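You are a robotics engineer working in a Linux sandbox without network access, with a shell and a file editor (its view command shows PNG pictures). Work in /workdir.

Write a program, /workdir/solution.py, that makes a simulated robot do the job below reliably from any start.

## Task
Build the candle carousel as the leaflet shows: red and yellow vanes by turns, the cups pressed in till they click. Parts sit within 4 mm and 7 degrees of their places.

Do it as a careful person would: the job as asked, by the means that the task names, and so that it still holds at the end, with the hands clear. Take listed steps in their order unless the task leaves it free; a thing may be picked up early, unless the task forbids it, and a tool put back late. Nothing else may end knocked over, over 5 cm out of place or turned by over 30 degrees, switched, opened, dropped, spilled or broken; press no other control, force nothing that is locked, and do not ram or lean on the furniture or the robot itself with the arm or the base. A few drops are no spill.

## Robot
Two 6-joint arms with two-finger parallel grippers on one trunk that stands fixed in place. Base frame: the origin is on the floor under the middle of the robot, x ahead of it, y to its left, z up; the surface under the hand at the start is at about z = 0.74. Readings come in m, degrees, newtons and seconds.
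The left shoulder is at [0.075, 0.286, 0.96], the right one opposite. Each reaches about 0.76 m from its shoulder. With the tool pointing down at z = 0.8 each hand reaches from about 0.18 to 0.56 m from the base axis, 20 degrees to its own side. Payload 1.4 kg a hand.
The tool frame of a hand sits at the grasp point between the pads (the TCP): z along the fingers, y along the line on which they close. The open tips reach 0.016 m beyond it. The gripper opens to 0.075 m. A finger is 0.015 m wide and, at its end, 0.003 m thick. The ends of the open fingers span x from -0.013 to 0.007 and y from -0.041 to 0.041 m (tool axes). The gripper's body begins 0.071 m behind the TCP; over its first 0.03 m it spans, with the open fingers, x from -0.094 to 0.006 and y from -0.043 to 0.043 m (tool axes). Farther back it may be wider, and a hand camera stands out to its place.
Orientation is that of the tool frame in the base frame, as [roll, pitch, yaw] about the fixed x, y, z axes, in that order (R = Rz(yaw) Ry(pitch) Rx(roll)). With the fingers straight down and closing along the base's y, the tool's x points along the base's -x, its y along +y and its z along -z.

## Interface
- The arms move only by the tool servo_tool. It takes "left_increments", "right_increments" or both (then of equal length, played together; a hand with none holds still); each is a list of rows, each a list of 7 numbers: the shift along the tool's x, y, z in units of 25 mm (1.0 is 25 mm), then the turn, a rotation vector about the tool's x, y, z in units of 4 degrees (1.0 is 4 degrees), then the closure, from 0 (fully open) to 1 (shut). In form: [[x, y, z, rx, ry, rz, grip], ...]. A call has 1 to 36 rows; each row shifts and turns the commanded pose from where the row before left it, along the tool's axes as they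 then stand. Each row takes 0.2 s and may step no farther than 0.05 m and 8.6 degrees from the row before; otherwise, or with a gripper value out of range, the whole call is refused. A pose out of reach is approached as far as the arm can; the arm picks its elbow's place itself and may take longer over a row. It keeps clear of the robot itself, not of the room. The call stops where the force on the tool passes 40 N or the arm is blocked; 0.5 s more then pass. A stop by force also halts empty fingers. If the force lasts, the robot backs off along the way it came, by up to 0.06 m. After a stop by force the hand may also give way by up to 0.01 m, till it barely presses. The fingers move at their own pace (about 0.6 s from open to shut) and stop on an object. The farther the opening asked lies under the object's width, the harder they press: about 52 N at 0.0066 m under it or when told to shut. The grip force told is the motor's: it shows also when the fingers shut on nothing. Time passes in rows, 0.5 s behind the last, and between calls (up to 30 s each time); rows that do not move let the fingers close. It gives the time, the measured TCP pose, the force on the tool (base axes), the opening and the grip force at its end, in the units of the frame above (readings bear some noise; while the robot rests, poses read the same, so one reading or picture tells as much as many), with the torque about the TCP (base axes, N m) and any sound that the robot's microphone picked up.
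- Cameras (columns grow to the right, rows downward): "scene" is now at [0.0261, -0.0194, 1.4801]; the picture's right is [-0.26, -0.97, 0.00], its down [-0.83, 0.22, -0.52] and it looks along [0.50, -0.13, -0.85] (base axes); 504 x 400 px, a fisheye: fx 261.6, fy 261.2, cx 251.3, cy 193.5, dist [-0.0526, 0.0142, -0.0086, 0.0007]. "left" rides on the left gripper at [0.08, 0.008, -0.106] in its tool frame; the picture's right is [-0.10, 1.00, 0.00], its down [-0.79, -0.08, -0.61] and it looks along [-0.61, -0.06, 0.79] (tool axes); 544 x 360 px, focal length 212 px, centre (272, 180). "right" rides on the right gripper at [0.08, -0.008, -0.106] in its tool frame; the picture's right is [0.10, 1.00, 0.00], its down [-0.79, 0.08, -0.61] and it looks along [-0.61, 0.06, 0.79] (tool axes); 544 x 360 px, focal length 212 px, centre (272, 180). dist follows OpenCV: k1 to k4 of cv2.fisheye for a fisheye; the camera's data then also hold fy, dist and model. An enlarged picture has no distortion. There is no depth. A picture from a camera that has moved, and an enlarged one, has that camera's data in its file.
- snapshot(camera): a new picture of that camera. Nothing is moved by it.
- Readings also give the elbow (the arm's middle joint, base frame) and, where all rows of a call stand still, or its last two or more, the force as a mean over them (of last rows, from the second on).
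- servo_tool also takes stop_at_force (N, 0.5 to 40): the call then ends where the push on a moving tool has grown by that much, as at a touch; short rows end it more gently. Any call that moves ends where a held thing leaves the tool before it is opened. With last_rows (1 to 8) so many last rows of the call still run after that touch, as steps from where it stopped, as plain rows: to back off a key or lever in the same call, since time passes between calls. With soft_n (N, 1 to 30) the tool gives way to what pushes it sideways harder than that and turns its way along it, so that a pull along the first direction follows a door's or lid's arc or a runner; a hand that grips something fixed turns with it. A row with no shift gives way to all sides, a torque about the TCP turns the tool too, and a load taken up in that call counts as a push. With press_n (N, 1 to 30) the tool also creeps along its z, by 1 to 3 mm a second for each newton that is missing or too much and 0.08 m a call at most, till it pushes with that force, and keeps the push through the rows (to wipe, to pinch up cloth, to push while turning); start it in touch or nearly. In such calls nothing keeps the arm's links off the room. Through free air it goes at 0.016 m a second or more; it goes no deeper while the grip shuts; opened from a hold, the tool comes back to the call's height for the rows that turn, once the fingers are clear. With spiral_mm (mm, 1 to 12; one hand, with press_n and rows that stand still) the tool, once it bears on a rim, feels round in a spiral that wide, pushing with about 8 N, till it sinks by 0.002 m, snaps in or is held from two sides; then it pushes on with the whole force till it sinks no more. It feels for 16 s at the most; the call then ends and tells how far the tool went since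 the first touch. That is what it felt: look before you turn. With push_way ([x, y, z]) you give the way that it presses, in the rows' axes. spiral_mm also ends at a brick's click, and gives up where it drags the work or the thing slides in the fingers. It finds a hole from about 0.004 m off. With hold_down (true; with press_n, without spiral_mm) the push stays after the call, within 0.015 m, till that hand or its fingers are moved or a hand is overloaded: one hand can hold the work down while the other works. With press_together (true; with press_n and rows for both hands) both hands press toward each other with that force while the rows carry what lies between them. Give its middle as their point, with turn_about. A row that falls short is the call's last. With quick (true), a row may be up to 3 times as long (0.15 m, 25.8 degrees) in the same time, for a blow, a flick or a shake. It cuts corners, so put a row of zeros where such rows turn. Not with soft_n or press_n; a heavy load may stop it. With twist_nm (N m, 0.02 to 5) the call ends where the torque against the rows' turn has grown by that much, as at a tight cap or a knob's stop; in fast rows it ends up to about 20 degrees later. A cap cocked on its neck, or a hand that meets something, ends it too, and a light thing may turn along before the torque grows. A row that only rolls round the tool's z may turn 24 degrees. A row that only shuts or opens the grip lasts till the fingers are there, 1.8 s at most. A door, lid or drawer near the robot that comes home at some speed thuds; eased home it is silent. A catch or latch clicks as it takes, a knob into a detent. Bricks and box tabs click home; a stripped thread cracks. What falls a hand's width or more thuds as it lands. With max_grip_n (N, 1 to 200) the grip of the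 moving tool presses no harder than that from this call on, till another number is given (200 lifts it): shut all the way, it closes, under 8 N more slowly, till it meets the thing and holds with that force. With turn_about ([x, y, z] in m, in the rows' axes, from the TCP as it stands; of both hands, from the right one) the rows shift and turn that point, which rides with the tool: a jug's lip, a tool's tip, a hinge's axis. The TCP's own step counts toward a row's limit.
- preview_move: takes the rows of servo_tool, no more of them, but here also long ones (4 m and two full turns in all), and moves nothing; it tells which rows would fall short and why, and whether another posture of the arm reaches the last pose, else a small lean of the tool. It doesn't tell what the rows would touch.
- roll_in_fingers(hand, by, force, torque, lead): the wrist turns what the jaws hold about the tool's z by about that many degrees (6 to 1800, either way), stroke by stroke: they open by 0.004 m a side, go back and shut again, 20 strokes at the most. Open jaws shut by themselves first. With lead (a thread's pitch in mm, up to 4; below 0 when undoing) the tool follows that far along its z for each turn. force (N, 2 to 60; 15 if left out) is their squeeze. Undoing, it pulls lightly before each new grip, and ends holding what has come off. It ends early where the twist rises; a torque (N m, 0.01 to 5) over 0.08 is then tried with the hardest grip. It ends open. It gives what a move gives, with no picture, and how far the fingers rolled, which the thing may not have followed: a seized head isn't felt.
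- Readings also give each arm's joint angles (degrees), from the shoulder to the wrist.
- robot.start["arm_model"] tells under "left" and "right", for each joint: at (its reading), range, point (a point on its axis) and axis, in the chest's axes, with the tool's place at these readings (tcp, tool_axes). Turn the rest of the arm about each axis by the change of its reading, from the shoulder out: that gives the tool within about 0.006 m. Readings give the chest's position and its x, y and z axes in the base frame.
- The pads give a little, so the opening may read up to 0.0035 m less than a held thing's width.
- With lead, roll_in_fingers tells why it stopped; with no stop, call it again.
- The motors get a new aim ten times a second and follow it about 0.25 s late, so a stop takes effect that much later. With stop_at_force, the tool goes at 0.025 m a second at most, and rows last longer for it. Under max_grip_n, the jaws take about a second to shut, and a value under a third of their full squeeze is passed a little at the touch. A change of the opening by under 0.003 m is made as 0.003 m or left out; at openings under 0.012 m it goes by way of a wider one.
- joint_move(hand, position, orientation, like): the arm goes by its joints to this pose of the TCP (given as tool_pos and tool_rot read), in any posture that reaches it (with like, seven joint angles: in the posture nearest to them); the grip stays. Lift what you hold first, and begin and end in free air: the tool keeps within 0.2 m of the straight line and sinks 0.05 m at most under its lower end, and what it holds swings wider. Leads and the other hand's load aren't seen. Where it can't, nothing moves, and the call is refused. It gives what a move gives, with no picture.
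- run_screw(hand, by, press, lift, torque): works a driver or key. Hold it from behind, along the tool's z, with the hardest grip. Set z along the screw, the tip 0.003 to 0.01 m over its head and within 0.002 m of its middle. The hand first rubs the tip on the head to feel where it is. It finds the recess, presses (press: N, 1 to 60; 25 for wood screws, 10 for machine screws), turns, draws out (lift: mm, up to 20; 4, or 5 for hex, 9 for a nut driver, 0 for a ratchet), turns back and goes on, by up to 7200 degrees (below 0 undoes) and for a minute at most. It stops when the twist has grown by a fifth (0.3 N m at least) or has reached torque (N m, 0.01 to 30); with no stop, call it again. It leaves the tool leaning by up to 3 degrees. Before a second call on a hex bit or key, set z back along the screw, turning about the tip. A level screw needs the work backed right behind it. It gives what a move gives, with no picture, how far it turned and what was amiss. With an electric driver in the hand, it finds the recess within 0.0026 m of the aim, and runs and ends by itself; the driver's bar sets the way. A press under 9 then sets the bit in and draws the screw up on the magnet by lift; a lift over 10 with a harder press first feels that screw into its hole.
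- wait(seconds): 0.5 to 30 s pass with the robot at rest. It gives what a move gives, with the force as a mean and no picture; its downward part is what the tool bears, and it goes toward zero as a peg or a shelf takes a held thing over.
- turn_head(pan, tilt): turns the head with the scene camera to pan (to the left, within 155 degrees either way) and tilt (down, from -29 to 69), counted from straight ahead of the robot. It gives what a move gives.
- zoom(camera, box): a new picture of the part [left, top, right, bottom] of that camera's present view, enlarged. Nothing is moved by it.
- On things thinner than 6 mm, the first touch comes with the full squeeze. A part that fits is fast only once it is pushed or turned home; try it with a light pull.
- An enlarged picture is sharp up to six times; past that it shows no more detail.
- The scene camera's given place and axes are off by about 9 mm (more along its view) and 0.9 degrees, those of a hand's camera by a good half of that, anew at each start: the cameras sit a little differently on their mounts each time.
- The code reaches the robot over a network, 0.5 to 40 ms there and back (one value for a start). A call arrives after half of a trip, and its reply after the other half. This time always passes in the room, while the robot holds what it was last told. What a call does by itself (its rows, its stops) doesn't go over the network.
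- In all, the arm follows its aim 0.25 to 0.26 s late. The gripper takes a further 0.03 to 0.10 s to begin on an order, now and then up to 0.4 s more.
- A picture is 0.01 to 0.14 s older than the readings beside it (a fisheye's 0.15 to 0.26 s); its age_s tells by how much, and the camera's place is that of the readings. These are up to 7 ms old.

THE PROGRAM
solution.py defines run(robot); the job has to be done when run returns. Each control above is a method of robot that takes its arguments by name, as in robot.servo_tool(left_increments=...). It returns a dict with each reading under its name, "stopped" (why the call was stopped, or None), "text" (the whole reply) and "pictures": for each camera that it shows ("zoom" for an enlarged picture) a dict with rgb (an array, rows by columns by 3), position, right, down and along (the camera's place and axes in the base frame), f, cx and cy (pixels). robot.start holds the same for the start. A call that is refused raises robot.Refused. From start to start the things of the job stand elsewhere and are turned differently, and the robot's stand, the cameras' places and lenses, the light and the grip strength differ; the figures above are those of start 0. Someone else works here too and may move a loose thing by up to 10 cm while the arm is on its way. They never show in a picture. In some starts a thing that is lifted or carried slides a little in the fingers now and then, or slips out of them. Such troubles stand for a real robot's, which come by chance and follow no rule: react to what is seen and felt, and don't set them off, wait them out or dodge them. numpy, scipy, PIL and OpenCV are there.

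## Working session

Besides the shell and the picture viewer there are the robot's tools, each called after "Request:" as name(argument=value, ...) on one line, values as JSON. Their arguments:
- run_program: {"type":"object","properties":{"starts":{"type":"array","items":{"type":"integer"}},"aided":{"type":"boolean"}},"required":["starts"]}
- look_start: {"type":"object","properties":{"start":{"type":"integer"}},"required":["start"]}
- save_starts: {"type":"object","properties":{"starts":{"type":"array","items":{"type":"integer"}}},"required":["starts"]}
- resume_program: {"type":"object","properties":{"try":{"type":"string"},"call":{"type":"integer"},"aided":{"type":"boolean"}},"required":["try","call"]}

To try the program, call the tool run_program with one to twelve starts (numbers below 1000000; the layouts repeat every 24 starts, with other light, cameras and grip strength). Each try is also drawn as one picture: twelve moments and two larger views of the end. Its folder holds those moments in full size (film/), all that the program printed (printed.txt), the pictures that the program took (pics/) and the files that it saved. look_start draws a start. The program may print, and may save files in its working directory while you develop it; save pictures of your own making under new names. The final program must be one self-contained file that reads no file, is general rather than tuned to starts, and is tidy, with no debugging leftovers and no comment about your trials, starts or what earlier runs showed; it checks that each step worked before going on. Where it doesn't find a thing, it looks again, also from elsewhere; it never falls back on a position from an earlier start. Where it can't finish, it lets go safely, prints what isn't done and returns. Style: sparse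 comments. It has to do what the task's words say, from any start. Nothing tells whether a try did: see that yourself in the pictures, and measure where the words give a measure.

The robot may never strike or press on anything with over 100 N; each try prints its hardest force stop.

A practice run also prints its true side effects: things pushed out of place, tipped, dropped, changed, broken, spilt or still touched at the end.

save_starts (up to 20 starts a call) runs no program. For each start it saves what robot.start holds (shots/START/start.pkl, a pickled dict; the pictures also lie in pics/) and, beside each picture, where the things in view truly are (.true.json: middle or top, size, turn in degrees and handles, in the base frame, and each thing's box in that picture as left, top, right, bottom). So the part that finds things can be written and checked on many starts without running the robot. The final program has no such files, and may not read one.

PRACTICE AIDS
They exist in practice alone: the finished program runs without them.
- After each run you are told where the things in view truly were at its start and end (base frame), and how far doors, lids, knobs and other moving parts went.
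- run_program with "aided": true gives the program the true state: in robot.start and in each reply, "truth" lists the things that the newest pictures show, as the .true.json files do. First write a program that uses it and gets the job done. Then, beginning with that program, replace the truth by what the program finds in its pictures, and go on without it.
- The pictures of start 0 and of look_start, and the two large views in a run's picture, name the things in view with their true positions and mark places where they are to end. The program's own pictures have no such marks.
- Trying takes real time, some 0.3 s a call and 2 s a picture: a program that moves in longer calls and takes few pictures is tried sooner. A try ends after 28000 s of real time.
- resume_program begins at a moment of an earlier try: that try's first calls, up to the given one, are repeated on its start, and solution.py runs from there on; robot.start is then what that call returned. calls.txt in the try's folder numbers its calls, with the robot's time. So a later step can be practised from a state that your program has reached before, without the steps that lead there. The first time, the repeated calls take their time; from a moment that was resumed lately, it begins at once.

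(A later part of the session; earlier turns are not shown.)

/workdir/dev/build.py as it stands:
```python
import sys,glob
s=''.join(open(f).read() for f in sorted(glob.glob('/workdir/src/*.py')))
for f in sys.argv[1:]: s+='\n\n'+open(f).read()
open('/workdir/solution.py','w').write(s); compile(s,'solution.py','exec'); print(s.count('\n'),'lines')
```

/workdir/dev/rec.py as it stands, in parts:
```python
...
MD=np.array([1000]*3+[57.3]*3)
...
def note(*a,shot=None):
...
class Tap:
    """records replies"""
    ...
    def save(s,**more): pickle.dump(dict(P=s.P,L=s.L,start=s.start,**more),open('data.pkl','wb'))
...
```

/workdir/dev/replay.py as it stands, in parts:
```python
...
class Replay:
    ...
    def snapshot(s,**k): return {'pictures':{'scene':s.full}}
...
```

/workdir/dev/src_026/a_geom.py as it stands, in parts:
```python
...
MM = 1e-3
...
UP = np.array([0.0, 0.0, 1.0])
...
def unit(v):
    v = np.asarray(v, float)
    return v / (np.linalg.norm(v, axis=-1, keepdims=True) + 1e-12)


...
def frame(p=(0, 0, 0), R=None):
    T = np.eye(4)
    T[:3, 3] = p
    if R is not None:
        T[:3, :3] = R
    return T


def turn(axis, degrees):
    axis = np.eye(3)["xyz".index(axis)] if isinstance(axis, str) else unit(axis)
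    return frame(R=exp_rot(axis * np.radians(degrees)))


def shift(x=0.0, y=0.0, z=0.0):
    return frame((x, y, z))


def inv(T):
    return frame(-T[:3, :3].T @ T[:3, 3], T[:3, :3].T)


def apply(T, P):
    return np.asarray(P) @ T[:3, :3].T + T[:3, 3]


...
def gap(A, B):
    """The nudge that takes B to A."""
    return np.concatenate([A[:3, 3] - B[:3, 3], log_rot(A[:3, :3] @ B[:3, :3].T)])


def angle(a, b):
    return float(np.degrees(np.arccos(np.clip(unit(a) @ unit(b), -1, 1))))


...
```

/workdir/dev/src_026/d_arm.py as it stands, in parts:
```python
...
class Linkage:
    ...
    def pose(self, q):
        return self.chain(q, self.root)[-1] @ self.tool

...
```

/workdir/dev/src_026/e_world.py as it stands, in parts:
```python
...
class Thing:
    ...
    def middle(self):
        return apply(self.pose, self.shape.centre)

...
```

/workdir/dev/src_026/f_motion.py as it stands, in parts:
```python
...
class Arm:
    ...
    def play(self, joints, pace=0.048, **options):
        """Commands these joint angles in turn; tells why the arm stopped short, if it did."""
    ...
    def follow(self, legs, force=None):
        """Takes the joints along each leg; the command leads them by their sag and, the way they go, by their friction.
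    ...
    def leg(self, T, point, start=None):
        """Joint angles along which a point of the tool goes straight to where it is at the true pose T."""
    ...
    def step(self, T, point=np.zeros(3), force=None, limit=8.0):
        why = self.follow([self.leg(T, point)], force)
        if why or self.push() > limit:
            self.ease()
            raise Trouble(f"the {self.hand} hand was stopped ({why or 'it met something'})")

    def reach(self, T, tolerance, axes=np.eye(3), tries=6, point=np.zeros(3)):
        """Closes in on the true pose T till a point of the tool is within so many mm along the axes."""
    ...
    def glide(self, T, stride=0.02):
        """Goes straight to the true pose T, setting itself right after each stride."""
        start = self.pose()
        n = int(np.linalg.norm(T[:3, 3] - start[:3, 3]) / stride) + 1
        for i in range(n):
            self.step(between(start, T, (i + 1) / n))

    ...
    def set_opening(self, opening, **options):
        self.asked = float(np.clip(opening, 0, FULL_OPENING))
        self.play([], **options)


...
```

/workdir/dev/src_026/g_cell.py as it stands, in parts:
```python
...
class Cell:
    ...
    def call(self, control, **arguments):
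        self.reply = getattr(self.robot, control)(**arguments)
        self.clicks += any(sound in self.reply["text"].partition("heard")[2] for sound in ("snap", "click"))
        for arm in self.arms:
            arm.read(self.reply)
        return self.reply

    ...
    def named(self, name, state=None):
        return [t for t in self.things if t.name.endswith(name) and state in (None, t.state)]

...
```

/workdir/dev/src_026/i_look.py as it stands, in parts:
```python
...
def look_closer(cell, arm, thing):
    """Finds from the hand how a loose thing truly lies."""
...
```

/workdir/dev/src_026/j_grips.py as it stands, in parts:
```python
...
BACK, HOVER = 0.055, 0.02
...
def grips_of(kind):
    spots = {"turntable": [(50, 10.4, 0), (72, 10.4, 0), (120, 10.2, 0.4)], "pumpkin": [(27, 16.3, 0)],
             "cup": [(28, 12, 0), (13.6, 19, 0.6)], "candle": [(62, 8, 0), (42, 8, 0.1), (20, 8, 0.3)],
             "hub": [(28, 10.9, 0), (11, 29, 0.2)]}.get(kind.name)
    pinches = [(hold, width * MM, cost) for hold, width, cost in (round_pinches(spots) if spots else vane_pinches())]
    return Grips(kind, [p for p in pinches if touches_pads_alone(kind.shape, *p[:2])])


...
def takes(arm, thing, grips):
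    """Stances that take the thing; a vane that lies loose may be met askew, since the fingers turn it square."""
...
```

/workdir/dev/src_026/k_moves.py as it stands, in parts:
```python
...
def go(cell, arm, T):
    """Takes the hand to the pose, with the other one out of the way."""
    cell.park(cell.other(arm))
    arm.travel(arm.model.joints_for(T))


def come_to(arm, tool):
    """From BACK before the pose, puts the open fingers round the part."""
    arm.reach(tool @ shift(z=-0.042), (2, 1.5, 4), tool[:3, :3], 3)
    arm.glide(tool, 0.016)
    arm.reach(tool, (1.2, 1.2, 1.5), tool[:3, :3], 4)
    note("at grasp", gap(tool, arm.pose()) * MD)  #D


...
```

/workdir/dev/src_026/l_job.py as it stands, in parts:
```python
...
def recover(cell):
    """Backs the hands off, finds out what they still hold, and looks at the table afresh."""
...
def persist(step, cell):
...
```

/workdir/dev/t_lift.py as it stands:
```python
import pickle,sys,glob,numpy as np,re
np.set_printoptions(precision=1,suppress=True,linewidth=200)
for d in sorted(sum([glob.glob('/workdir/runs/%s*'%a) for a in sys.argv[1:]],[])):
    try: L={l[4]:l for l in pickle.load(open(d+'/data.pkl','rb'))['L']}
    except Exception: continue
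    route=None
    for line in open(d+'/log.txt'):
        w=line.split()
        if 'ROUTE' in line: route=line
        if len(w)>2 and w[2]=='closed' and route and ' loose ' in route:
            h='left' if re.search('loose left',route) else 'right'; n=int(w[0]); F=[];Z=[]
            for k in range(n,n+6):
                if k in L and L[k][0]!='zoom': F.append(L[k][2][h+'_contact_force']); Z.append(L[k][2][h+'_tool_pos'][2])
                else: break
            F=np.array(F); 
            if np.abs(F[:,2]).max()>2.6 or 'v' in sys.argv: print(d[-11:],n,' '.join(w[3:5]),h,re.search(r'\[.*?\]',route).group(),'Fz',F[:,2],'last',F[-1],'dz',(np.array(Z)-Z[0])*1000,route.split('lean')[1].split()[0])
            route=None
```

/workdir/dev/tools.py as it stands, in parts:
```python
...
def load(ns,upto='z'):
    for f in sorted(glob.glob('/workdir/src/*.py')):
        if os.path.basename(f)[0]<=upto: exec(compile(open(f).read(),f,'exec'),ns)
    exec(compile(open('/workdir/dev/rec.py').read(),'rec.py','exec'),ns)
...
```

```bash
cd /workdir; export OMP_NUM_THREADS=1; python3 dev/t_lift.py 026 v | grep -i "vane\|candle\|cup\|pump" | cut -c1-210 | grep vane
```

```text
026_start12 623 red vane right [53.1 -2.2 28.5] Fz [ 0.3 -1.2 -5.1 -1.6] last [ 0.7  0.2 -1.6] dz [ 0.   1.6  6.2 31. ] 64.27
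026_start12 673 red vane left [-1.5 0.0 33.5] Fz [-0.1 -0.9 -1.4 -0.3] last [ 0.6  0.  -0.3] dz [ 0.   7.1 18.6 29.4] 43.14
026_start12 770 red vane left [8.5 -0.0 33.5] Fz [ 0.1 -1.4 -0.3 -0.7] last [-0.9 -0.4 -0.7] dz [ 0.   7.6 17.4 28.8] 29.01
026_start12 822 yellow vane right [6.9 0.0 32.4] Fz [ 0.3  0.1 -1.1 -1. ] last [ 1.7 -1.  -1. ] dz [ 0.   1.1 17.  28.9] 46.34
026_start12 875 yellow vane right [71.6 -2.4 28.6] Fz [ 3.1 -0.9 -1.2  0.6] last [0.5 0.2 0.6] dz [ 0.   1.3 16.3 25.5] 60.71
026_start12 958 yellow vane left [8.5 -0.0 33.5] Fz [ 1.2  0.1 -0.4  0.2] last [0.1 0.9 0.2] dz [ 0.   7.5 18.8 29.5] 28.81
026_start13 641 red vane right [49.6 -7.5 31.6] Fz [ 0.  -1.  -1.1  0. ] last [-0.3  0.5  0. ] dz [ 0.   2.1 19.7 30.4] 64.22
026_start13 686 red vane left [-3.1 0.0 32.4] Fz [ 0.2 -0.8 -0.8 -0.4] last [ 1.5  0.8 -0.4] dz [ 0.   7.5 19.6 29. ] 46.84
026_start13 789 red vane left [6.9 -0.0 32.4] Fz [ 0.8 -1.2 -0.6 -0.7] last [-1.  -0.5 -0.7] dz [ 0.   8.4 17.4 28.1] 38.91
026_start13 846 yellow vane right [89.6 -2.4 28.6] Fz [-0.2 -1.9  0.  -1.4] last [ 3.9 -0.4 -1.4] dz [ 0.   0.9 20.9 32.4] 61.51
026_start13 916 yellow vane right [9.5 -0.0 33.5] Fz [-0.3 -2.1 -1.1  0.3] last [0.8 0.1 0.3] dz [ 0.   6.  18.5 28.9] 42.77
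026_start13 981 yellow vane left [6.9 0.0 32.4] Fz [ 0.  -0.5 -1.  -1.2] last [ 1.4 -0.6 -1.2] dz [ 0.   9.  17.7 29.4] 38.81
026_start14 636 red vane left [8.5 0.0 33.5] Fz [ 0.9 -1.  -0.5 -0.9] last [ 0.6  0.7 -0.9] dz [ 0.   7.2 19.3 28.3] 44.13
026_start14 682 red vane right [-0.4 -0.0 34.1] Fz [-0.3 -4.3 -3.7 -3.9] last [ 1.4  0.3 -3.9] dz [ 0.   1.6  3.4 11.9] 48.05
026_start14 815 red vane left [8.5 0.0 33.5] Fz [ 0.5 -1.2 -1.1 -2.1] last [ 0.4  0.5 -2.1] dz [ 0.   6.4 20.4 31.8] 28.84
026_start14 889 red vane right [12.8 12.3 22.5] Fz [-0.2 -0.8 -0.8 -0.1] last [-0.4 -0.1 -0.1] dz [ 0.   9.2 17.  28.8] 37.38
026_start14 994 yellow vane left [8.5 0.0 33.5] Fz [ 0.8 -1.5  0.3 -0.7] last [ 0.4 -0.5 -0.7] dz [ 0.   9.7 19.1 29.2] 28.87
026_start14 1043 yellow vane right [-4.4 -0.0 31.1] Fz [ 0.2 -0.8 -1.6 -1.4] last [ 2.6  0.7 -1.4] dz [ 0.   2.  12.7 25.6] 52.41
026_start15 632 red vane right [54.1 -2.5 28.7] Fz [ 1.  -0.5 -0.8 -1.4] last [ 0.3 -0.4 -1.4] dz [ 0.   1.6 22.5 29.8] 60.37
026_start15 678 red vane left [9.5 -0.0 33.5] Fz [ 0.  -1.2 -0.8 -0.6] last [ 0.1  0.7 -0.6] dz [ 0.   6.8 19.8 30.1] 56.28
026_start15 739 red vane left [8.5 0.0 33.5] Fz [ 0.2 -0.6  0.3 -1.3] last [-1.  -0.4 -1.3] dz [ 0.  10.1 19.7 30.6] 29.06
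026_start15 793 yellow vane right [72.1 -2.5 28.7] Fz [ 0.7 -2.3 -0.9 -0.4] last [-1.   0.3 -0.4] dz [ 0.   1.4 18.6 29.3] 60.45
026_start15 842 yellow vane right [4.0 -0.0 35.0] Fz [ 0.8 -1.6 -0.1 -0.7] last [ 2.  -0.2 -0.7] dz [ 0.   1.7 21.9 29.9] 43.11
026_start15 920 yellow vane left [6.9 -0.0 32.4] Fz [ 2.  -1.1 -1.2 -0.5] last [ 0.6  0.3 -0.5] dz [ 0.  10.6 20.6 31. ] 39.06
026_start16 666 red vane left [9.5 0.0 33.5] Fz [-0.7 -0.9 -1.9 -0.3] last [ 0.2 -0.5 -0.3] dz [ 0.   5.1 16.9 29.4] 57.66
026_start16 711 red vane left [6.9 -0.0 32.4] Fz [ 2.2  0.  -0.7 -0.8] last [ 0.1  0.6 -0.8] dz [ 0.   8.9 17.7 29.2] 38.75
026_start16 767 red vane right [-5.5 0.0 29.5] Fz [ 1.  -1.5 -0.2 -1.1] last [ 0.7  0.9 -1.1] dz [ 0.   9.1 20.3 29.4] 57.86
026_start16 832 yellow vane right [89.1 -2.2 28.5] Fz [ 0.7 -1.9 -0.7 -1.2] last [ 0.8  0.1 -1.2] dz [ 0.   2.5 20.4 28. ] 63.83
026_start16 901 yellow vane left [6.9 -0.0 32.4] Fz [ 0.2 -1.1 -0.7 -0.2] last [-0.3  0.3 -0.2] dz [ 0.   9.2 17.9 28.9] 38.76
026_start16 969 yellow vane right [2.1 0.0 34.8] Fz [ 0.9 -0.4 -1.2 -0.9] last [ 3.2  0.8 -0.9] dz [ 0.   0.9 12.9 32.2] 51.91
026_start16 1096 yellow vane right [5.9 0.0 13.2] Fz [ 1.1 -0.9 -1.8 -0.6] last [-0.1  0.2 -0.6] dz [ 0.   8.2 18.4 29. ] 38.65
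026_start17 778 red vane left [8.5 -0.0 33.5] Fz [ 0.8 -1.5 -0.9  0. ] last [-0.2  0.1  0. ] dz [ 0.   8.  18.  27.9] 29.11
026_start17 826 red vane left [71.6 -2.4 28.6] Fz [-0.1 -1.  -0.2 -1.3] last [ 0.8  0.1 -1.3] dz [ 0.   1.1 15.7 29.4] 64.51
026_start17 893 red vane right [-0.4 -0.0 34.1] Fz [ 1.7 -1.3 -1.4 -0.1] last [-0.1 -0.5 -0.1] dz [ 0.   8.  18.7 29.3] 48.06
026_start17 960 yellow vane right [71.6 -2.4 28.6] Fz [ 0.9 -1.1 -1.4 -0.6] last [ 0.5  0.4 -0.6] dz [ 0.   2.4 17.  24.4] 61.29
026_start17 1043 yellow vane left [8.5 -0.0 33.5] Fz [ 0.2  0.  -0.4 -1. ] last [ 0.3  0.  -1. ] dz [ 0.   9.7 17.7 28.8] 29.17
026_start17 1094 yellow vane right [2.5 0.0 36.5] Fz [-0.4 -0.5 -0.7 -0.3] last [ 0.   0.6 -0.3] dz [ 0.   7.1 19.3 28.4] 28.33
026_start18 663 red vane right [53.1 -2.2 28.5] Fz [ 0.8 -1.8 -0.2  0.3] last [-0.6  0.5  0.3] dz [ 0.   3.9 18.5 27.9] 64.13
026_start18 710 red vane left [-1.5 0.0 33.5] Fz [ 0.4 -0.7 -0.2 -1.1] last [-0.2  0.3 -1.1] dz [ 0.   5.2 22.  30.7] 43.20
026_start18 795 red vane left [2.5 0.0 36.5] Fz [ 0.7 -1.   0.3 -0.6] last [-0.3  0.2 -0.6] dz [ 0.  10.  17.3 29.7] 28.87
026_start18 854 yellow vane left [2.1 0.0 34.8] Fz [ 1.  -2.8 -5.5 -6.2] last [-0.9  0.5 -6.2] dz [ 0.   2.3 12.2 21.2] 9.28
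026_start19 700 red vane right [53.1 -2.2 28.5] Fz [ 5.5 -0.4 -2.4 -4.2] last [ 0.8 -1.1 -4.2] dz [0.  1.1 1.3 2.6] 64.12
026_start19 1018 red vane left [-1.5 -0.0 33.5] Fz [ 0.7 -0.6 -0.6 -0.5] last [ 0.7  0.5 -0.5] dz [ 0.   2.6 19.9 30.6] 42.13
026_start19 1150 red vane left [2.5 0.0 36.5] Fz [ 1.  -0.7 -0.4  0.1] last [1.1 0.6 0.1] dz [ 0.   8.2 19.2 28.5] 28.75
026_start19 1221 yellow vane left [0.2 -0.0 34.3] Fz [ 0.1  0.2 -1.3 -0.2] last [-2.1  0.3 -0.2] dz [ 0.   2.4 21.5 30.7] 18.87
026_start19 1330 yellow vane right [52.9 -8.5 32.2] Fz [ 1.9 -2.7 -1.2 -0.1] last [ 1.4  1.2 -0.1] dz [ 0.   2.2 12.7 29.9] 61.77
```

```bash
cd /workdir; python3 - <<'E'
import json
d=json.load(open([f for f in __import__('glob').glob('shots/14/**/*scene*.true.json',recursive=True)][0]))
for t in (d if isinstance(d,list) else d.get('things',d)): print({k:v for k,v in t.items() if k not in('box',)})
E
ls runs/026_start14 | grep -v "^o\|^k\|^ck"; cat dev/resume.txt
```

```text
calls.txt
data.pkl
film
film.png
log.txt
pics
printed.txt
solution.py
  File "<stdin>", line 2, in <module>
IndexError: list index out of range
cat: dev/resume.txt: No such file or directory
```

```bash
cd /workdir; ls shots; ls shots/3 shots/3/pics; python3 - <<'E'
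import json,glob
d=json.load(open(glob.glob('shots/3/**/*scene*.true.json',recursive=True)[0]))
for t in (d if isinstance(d,list) else d.get('things',d)): print({k:v for k,v in t.items() if k not in('box',)})
E
```

```text
0
1
10
11
2
3
4
5
6
7
8
9
shots/3:
pics
start.pkl

shots/3/pics:
000_left.json
000_left.png
000_left.true.json
000_right.json
000_right.png
000_right.true.json
000_scene.json
000_scene.png
000_scene.true.json
{'name': 'carousel base', 'centre': [0.482, 0.086, 0.789], 'size': [0.243, 0.243, 0.098], 'yaw': -59.0, 'tilt': 0, 'foot_top_z': [0.74, 0.838]}
{'name': 'carousel turntable', 'centre': [0.374, -0.323, 0.836], 'size': [0.121, 0.122, 0.191], 'yaw': 85.0, 'tilt': 0, 'foot_top_z': [0.74, 0.931]}
{'name': 'peg pumpkin', 'centre': [0.718, -0.291, 0.765], 'size': [0.033, 0.032, 0.05], 'yaw': 107.0, 'tilt': 0, 'foot_top_z': [0.74, 0.79]}
{'name': 'slim candle', 'centre': [0.452, 0.455, 0.787], 'size': [0.016, 0.016, 0.082], 'yaw': -90.0, 'tilt': 0, 'foot_top_z': [0.746, 0.828]}
{'name': 'peg pumpkin', 'centre': [0.506, -0.361, 0.765], 'size': [0.033, 0.032, 0.05], 'yaw': 105.0, 'tilt': 0, 'foot_top_z': [0.74, 0.79]}
{'name': 'slim candle', 'centre': [0.452, 0.38, 0.787], 'size': [0.016, 0.016, 0.082], 'yaw': -90.0, 'tilt': 0, 'foot_top_z': [0.746, 0.828]}
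{'name': 'peg pumpkin', 'centre': [0.397, -0.183, 0.765], 'size': [0.033, 0.032, 0.05], 'yaw': -175.0, 'tilt': 0, 'foot_top_z': [0.74, 0.79]}
{'name': 'slim candle', 'centre': [0.452, 0.305, 0.787], 'size': [0.016, 0.016, 0.082], 'yaw': -90.0, 'tilt': 0, 'foot_top_z': [0.746, 0.828]}
{'name': 'fan hub', 'centre': [0.319, -0.137, 0.764], 'size': [0.058, 0.058, 0.048], 'yaw': 47.0, 'tilt': 0, 'foot_top_z': [0.74, 0.788]}
{'name': 'red leaf vane', 'centre': [0.505, 0.574, 0.747], 'size': [0.118, 0.043, 0.042], 'yaw': 161.0, 'tilt': 42, 'foot_top_z': [0.706, 0.787]}
{'name': 'yellow leaf vane', 'centre': [0.558, 0.305, 0.767], 'size': [0.118, 0.043, 0.042], 'yaw': 0.0, 'tilt': 3, 'foot_top_z': [0.743, 0.79]}
{'name': 'red leaf vane', 'centre': [0.558, 0.38, 0.767], 'size': [0.118, 0.043, 0.042], 'yaw': 0.0, 'tilt': 3, 'foot_top_z': [0.743, 0.79]}
{'name': 'yellow leaf vane', 'centre': [0.619, -0.125, 0.766], 'size': [0.118, 0.043, 0.042], 'yaw': 0.0, 'tilt': 3, 'foot_top_z': [0.743, 0.79]}
{'name': 'red leaf vane', 'centre': [0.619, -0.2, 0.766], 'size': [0.118, 0.043, 0.042], 'yaw': 0.0, 'tilt': 3, 'foot_top_z': [0.743, 0.79]}
{'name': 'yellow leaf vane', 'centre': [0.638, -0.381, 0.747], 'size': [0.118, 0.043, 0.042], 'yaw': 12.0, 'tilt': 42, 'foot_top_z': [0.706, 0.787]}
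{'name': 'candle cup', 'centre': [0.328, 0.498, 0.757], 'size': [0.038, 0.038, 0.035], 'yaw': -178.0, 'tilt': 0, 'foot_top_z': [0.74, 0.775]}
```

```bash
cd /workdir; cat > dev/x_draw.py <<'E'
def truth_near(name,near):
    return min([x for x in TAP[0].truth or [] if name in x['name']],key=lambda x:np.linalg.norm(np.array(x['centre'])-near),default=None)
def state(c,arm,t):
    c.robot.snapshot(camera=arm.hand)
    v=truth_near('vane',t.middle()); r=min([x for x in TAP[0].truth if x['size'][0]>.11 and x['size'][1]>.11 and 'carousel' not in x['name'] and 'leaflet' not in x['name']],key=lambda x:np.linalg.norm(np.array(x['centre'])-t.middle()),default=None)
    return v,r
def cone(arm,start,pivot,heights,deg,turns_):
    stops=[arm.pose()]
    for i,h in enumerate(heights):
        a=2*np.pi*turns_*i/len(heights); amp=deg*(i<len(heights)-1)
        stops.append(shift(z=h)@frame(pivot)@turn((np.cos(a),np.sin(a),0.6*np.cos(2*a)),amp)@frame(-pivot)@start)
    arm.follow([arm.leg(b,np.zeros(3),a) for a,b in zip(stops,stops[1:])],np.zeros(3))
def run(robot):
    robot=Tap(robot)
    try:
        c=Cell(robot); persist(get_ready,c); rnd=np.random.default_rng(int(c.base.pose[0,3]*1e4))
        for k,t in enumerate([t for t in c.named('vane','loose') if t.holder][:4]):
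            ss=sorted([s for a in c.arms for s in takes(a,t,grips_of(t.kind))],key=lambda s:s.cost+(0.7*(s.width<.003) if k%2 else 0.7*(s.width>.003)))
            if not ss: continue
            s=ss[0]; arm=s.arm; planned=t.pose
            note('VANE',t.name,t.middle(),arm.hand,s.width/MM,inv(s.hold)[:3,3]/MM,angle(s.tool[:3,2],-UP))
            try:
                arm.asked=s.opening; go(c,arm,s.tool@shift(z=-BACK)); look_closer(c,arm,t)
                come_to(arm,t.pose@inv(planned)@s.tool)
                for m in range(3):
                    axis=unit(rnd.normal(size=3)*[1,0,1]); off=rnd.normal(size=3)*[0,.001,0]
                    for method in 'ABCD':
                        look_closer(c,arm,t)
                        tool=t.pose@inv(planned)@s.tool@frame(off)@turn(axis,3.0)
                        arm.reach(tool,(1.2,1.2,1.5),tool[:3,:3],3)
                        v0,r0=state(c,arm,t); sag=arm.sag.copy()
                        arm.set_opening(0,max_grip_n=25); start=arm.pose(); f0=arm.force; pivot=apply(t.pose,[0,0,.007])
                        if method in 'BD': arm.play([],max_grip_n=4)
                        sq=arm.squeeze
                        if method=='A': arm.glide(shift(z=.011)@start,.006)
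                        elif method=='B':
                            for h in (.0055,.011): arm.step(shift(z=h)@start,force=np.zeros(3))
                        else: cone(arm,start,pivot,np.linspace(.002,.011,9),3,2)
                        c.call('wait',seconds=.5); f=arm.force; moved=gap(arm.pose(),start)*MD
                        v,r=state(c,arm,t)
                        note('TRIAL',method,axis,'sq %.1f'%sq,'F0',f0,'F',f,'tool',moved,'vane',(np.array(v['centre'])-v0['centre'])*1000,v0['tilt'],v['tilt'],'rack',*( ((np.array(r['centre'])-r0['centre'])*1000,r['tilt'],r['yaw']-r0['yaw']) if r and r0 else ()))
                        arm.sag=sag
                        arm.step(shift(z=.004)@start,force=np.zeros(3),limit=15); arm.step(start,force=np.zeros(3),limit=15)
                        arm.set_opening(s.opening,max_grip_n=25)
                arm.glide(arm.pose()@shift(z=-BACK))
            except Trouble as e:
                note('TROUBLE',e); arm.set_opening(s.opening,max_grip_n=25); recover(c)
    finally: robot.save()
E
python3 dev/build.py dev/rec.py dev/x_draw.py
```

```text
2930 lines
```

Request:
run_program(starts=[14,18,19,3], aided=true)

```text
start 14: the program ran to its end; ended at 550 s after 440 calls; force stops 0; side effects: none; picture: runs/027_start14/film.png
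truly, at the start (base frame, m): carousel base middle [0.469, 0.059, 0.789], turned -100.0 degrees; carousel turntable middle [0.563, -0.458, 0.836], turned 179.0 degrees; peg pumpkin middle [0.28, -0.152, 0.765], turned 34.0 degrees; slim candle middle [0.402, 0.405, 0.787], turned -90.0 degrees; peg pumpkin middle [0.372, -0.119, 0.765], turned 153.0 degrees; slim candle middle [0.402, 0.33, 0.787], turned -90.0 degrees; peg pumpkin middle [0.275, -0.381, 0.765], turned -75.0 degrees; slim candle middle [0.402, 0.255, 0.787], turned -90.0 degrees; fan hub middle [0.341, -0.302, 0.764], turned -88.0 degrees; red leaf vane middle [0.522, 0.493, 0.747], turned -46.0 degrees; yellow leaf vane middle [0.508, 0.255, 0.767], turned 0.0 degrees; red leaf vane middle [0.508, 0.33, 0.767], turned 0.0 degrees; yellow leaf vane middle [0.727, -0.066, 0.747], turned -2.0 degrees; red leaf vane middle [0.569, -0.25, 0.766], turned 0.0 degrees; yellow leaf vane middle [0.569, -0.325, 0.766], turned 0.0 degrees; candle cup middle [0.272, 0.427, 0.757], turned 127.0 degrees
truly, at the end (base frame, m): carousel base middle [0.469, 0.059, 0.789], turned -100.0 degrees; carousel turntable middle [0.563, -0.458, 0.836], turned 179.0 degrees; peg pumpkin middle [0.28, -0.152, 0.765], turned 34.0 degrees; slim candle middle [0.402, 0.406, 0.787], turned -90.0 degrees; peg pumpkin middle [0.372, -0.119, 0.765], turned 153.0 degrees; slim candle middle [0.402, 0.331, 0.787], turned -90.0 degrees; peg pumpkin middle [0.275, -0.381, 0.765], turned -75.0 degrees; slim candle middle [0.402, 0.256, 0.787], turned -90.0 degrees; fan hub middle [0.341, -0.302, 0.764], turned -88.0 degrees; red leaf vane middle [0.522, 0.493, 0.747], turned -46.0 degrees; yellow leaf vane middle [0.515, 0.259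, 0.759], turned 3.0 degrees; red leaf vane middle [0.509, 0.331, 0.769], turned 0.0 degrees; yellow leaf vane middle [0.727, -0.066, 0.747], turned -2.0 degrees; red leaf vane middle [0.569, -0.249, 0.758], turned 1.0 degrees; yellow leaf vane middle [0.568, -0.328, 0.766], turned -2.0 degrees; candle cup middle [0.272, 0.427, 0.757], turned 127.0 degrees

start 18: the program ran to its end; ended at 628 s after 443 calls; force stops 0; side effects: none; picture: runs/027_start18/film.png
truly, at the start (base frame, m): carousel base middle [0.493, -0.029, 0.789], turned -83.0 degrees; carousel turntable middle [0.32, -0.362, 0.836], turned -103.0 degrees; peg pumpkin middle [0.463, -0.482, 0.765], turned 17.0 degrees; slim candle middle [0.414, 0.345, 0.787], turned -97.0 degrees; peg pumpkin middle [0.287, -0.244, 0.765], turned -20.0 degrees; slim candle middle [0.405, 0.27, 0.787], turned -97.0 degrees; peg pumpkin middle [0.287, -0.496, 0.765], turned 33.0 degrees; slim candle middle [0.396, 0.196, 0.787], turned -97.0 degrees; fan hub middle [0.296, -0.156, 0.764], turned -133.0 degrees; red leaf vane middle [0.561, 0.439, 0.747], turned 25.0 degrees; yellow leaf vane middle [0.501, 0.183, 0.767], turned -7.0 degrees; red leaf vane middle [0.511, 0.257, 0.767], turned -7.0 degrees; yellow leaf vane middle [0.746, -0.143, 0.747], turned 54.0 degrees; red leaf vane middle [0.557, -0.308, 0.766], turned 6.0 degrees; yellow leaf vane middle [0.573, -0.462, 0.747], turned 114.0 degrees; candle cup middle [0.36, 0.444, 0.757], turned -152.0 degrees
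truly, at the end (base frame, m): carousel base middle [0.493, -0.029, 0.789], turned -83.0 degrees; carousel turntable middle [0.32, -0.362, 0.836], turned -103.0 degrees; peg pumpkin middle [0.463, -0.482, 0.765], turned 17.0 degrees; slim candle middle [0.416, 0.344, 0.787], turned -98.0 degrees; peg pumpkin middle [0.287, -0.244, 0.765], turned -20.0 degrees; slim candle middle [0.406, 0.269, 0.787], turned -98.0 degrees; peg pumpkin middle [0.287, -0.496, 0.765], turned 33.0 degrees; slim candle middle [0.396, 0.195, 0.787], turned -98.0 degrees; fan hub middle [0.296, -0.156, 0.764], turned -133.0 degrees; red leaf vane middle [0.561, 0.439, 0.747], turned 25.0 degrees; yellow leaf vane middle [0.512, 0.184, 0.758], turned 14.0 degrees; red leaf vane middle [0.512, 0.255, 0.767], turned -7.0 degrees; yellow leaf vane middle [0.746, -0.143, 0.747], turned 54.0 degrees; red leaf vane middle [0.568, -0.278, 0.763], turned 0.0 degrees; yellow leaf vane middle [0.574, -0.462, 0.747], turned 114.0 degrees; candle cup middle [0.36, 0.444, 0.757], turned -152.0 degrees

start 19: the program ran to its end; ended at 520 s after 344 calls; force stops 0; side effects: none; picture: runs/027_start19/film.png
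truly, at the start (base frame, m): carousel base middle [0.541, -0.013, 0.789], turned -31.0 degrees; carousel turntable middle [0.373, -0.475, 0.836], turned 166.0 degrees; peg pumpkin middle [0.498, -0.528, 0.765], turned 36.0 degrees; slim candle middle [0.472, 0.372, 0.787], turned -89.0 degrees; peg pumpkin middle [0.325, -0.157, 0.765], turned 112.0 degrees; slim candle middle [0.474, 0.297, 0.787], turned -89.0 degrees; peg pumpkin middle [0.37, -0.363, 0.765], turned 66.0 degrees; slim candle middle [0.475, 0.222, 0.787], turned -89.0 degrees; fan hub middle [0.363, -0.233, 0.764], turned 8.0 degrees; red leaf vane middle [0.589, 0.452, 0.747], turned 3.0 degrees; yellow leaf vane middle [0.581, 0.224, 0.767], turned 2.0 degrees; red leaf vane middle [0.58, 0.299, 0.767], turned 2.0 degrees; yellow leaf vane middle [0.619, -0.225, 0.766], turned 0.0 degrees; red leaf vane middle [0.619, -0.3, 0.766], turned 0.0 degrees; yellow leaf vane middle [0.813, -0.342, 0.747], turned -141.0 degrees; candle cup middle [0.355, 0.396, 0.757], turned 77.0 degrees
truly, at the end (base frame, m): carousel base middle [0.541, -0.013, 0.789], turned -31.0 degrees; carousel turntable middle [0.373, -0.475, 0.836], turned 166.0 degrees; peg pumpkin middle [0.498, -0.528, 0.765], turned 36.0 degrees; slim candle middle [0.473, 0.372, 0.787], turned -89.0 degrees; peg pumpkin middle [0.325, -0.157, 0.765], turned 112.0 degrees; slim candle middle [0.474, 0.297, 0.787], turned -89.0 degrees; peg pumpkin middle [0.37, -0.363, 0.765], turned 66.0 degrees; slim candle middle [0.475, 0.222, 0.787], turned -89.0 degrees; fan hub middle [0.363, -0.233, 0.764], turned 8.0 degrees; red leaf vane middle [0.589, 0.452, 0.747], turned 3.0 degrees; yellow leaf vane middle [0.587, 0.237, 0.759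], turned -14.0 degrees; red leaf vane middle [0.586, 0.302, 0.759], turned -14.0 degrees; yellow leaf vane middle [0.618, -0.229, 0.766], turned 1.0 degrees; red leaf vane middle [0.619, -0.304, 0.766], turned 1.0 degrees; yellow leaf vane middle [0.813, -0.342, 0.747], turned -141.0 degrees; candle cup middle [0.355, 0.396, 0.757], turned 77.0 degrees

start 3: the program ran to its end; ended at 560 s after 438 calls; force stops 0; side effects: none; picture: runs/027_start3/film.png
truly, at the start (base frame, m): carousel base middle [0.482, 0.086, 0.789], turned -59.0 degrees; carousel turntable middle [0.374, -0.323, 0.836], turned 85.0 degrees; peg pumpkin middle [0.718, -0.291, 0.765], turned 107.0 degrees; slim candle middle [0.452, 0.455, 0.787], turned -90.0 degrees; peg pumpkin middle [0.506, -0.361, 0.765], turned 105.0 degrees; slim candle middle [0.452, 0.38, 0.787], turned -90.0 degrees; peg pumpkin middle [0.397, -0.183, 0.765], turned -175.0 degrees; slim candle middle [0.452, 0.305, 0.787], turned -90.0 degrees; fan hub middle [0.319, -0.137, 0.764], turned 47.0 degrees; red leaf vane middle [0.505, 0.574, 0.747], turned 161.0 degrees; yellow leaf vane middle [0.558, 0.305, 0.767], turned 0.0 degrees; red leaf vane middle [0.558, 0.38, 0.767], turned 0.0 degrees; yellow leaf vane middle [0.619, -0.125, 0.766], turned 0.0 degrees; red leaf vane middle [0.619, -0.2, 0.766], turned 0.0 degrees; yellow leaf vane middle [0.638, -0.381, 0.747], turned 12.0 degrees; candle cup middle [0.328, 0.498, 0.757], turned -178.0 degrees
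truly, at the end (base frame, m): carousel base middle [0.482, 0.086, 0.789], turned -59.0 degrees; carousel turntable middle [0.374, -0.323, 0.836], turned 85.0 degrees; peg pumpkin middle [0.718, -0.291, 0.765], turned 107.0 degrees; slim candle middle [0.45, 0.452, 0.787], turned -91.0 degrees; peg pumpkin middle [0.506, -0.361, 0.765], turned 105.0 degrees; slim candle middle [0.449, 0.377, 0.787], turned -91.0 degrees; peg pumpkin middle [0.397, -0.183, 0.765], turned -175.0 degrees; slim candle middle [0.447, 0.302, 0.787], turned -91.0 degrees; fan hub middle [0.319, -0.137, 0.764], turned 47.0 degrees; red leaf vane middle [0.505, 0.574, 0.747], turned 161.0 degrees; yellow leaf vane middle [0.559, 0.306, 0.759], turned -9.0 degrees; red leaf vane middle [0.557, 0.375, 0.768], turned -1.0 degrees; yellow leaf vane middle [0.578, -0.125, 0.766], turned 10.0 degrees; red leaf vane middle [0.603, -0.192, 0.759], turned 11.0 degrees; yellow leaf vane middle [0.638, -0.381, 0.747], turned 12.0 degrees; candle cup middle [0.328, 0.498, 0.757], turned -178.0 degrees
```

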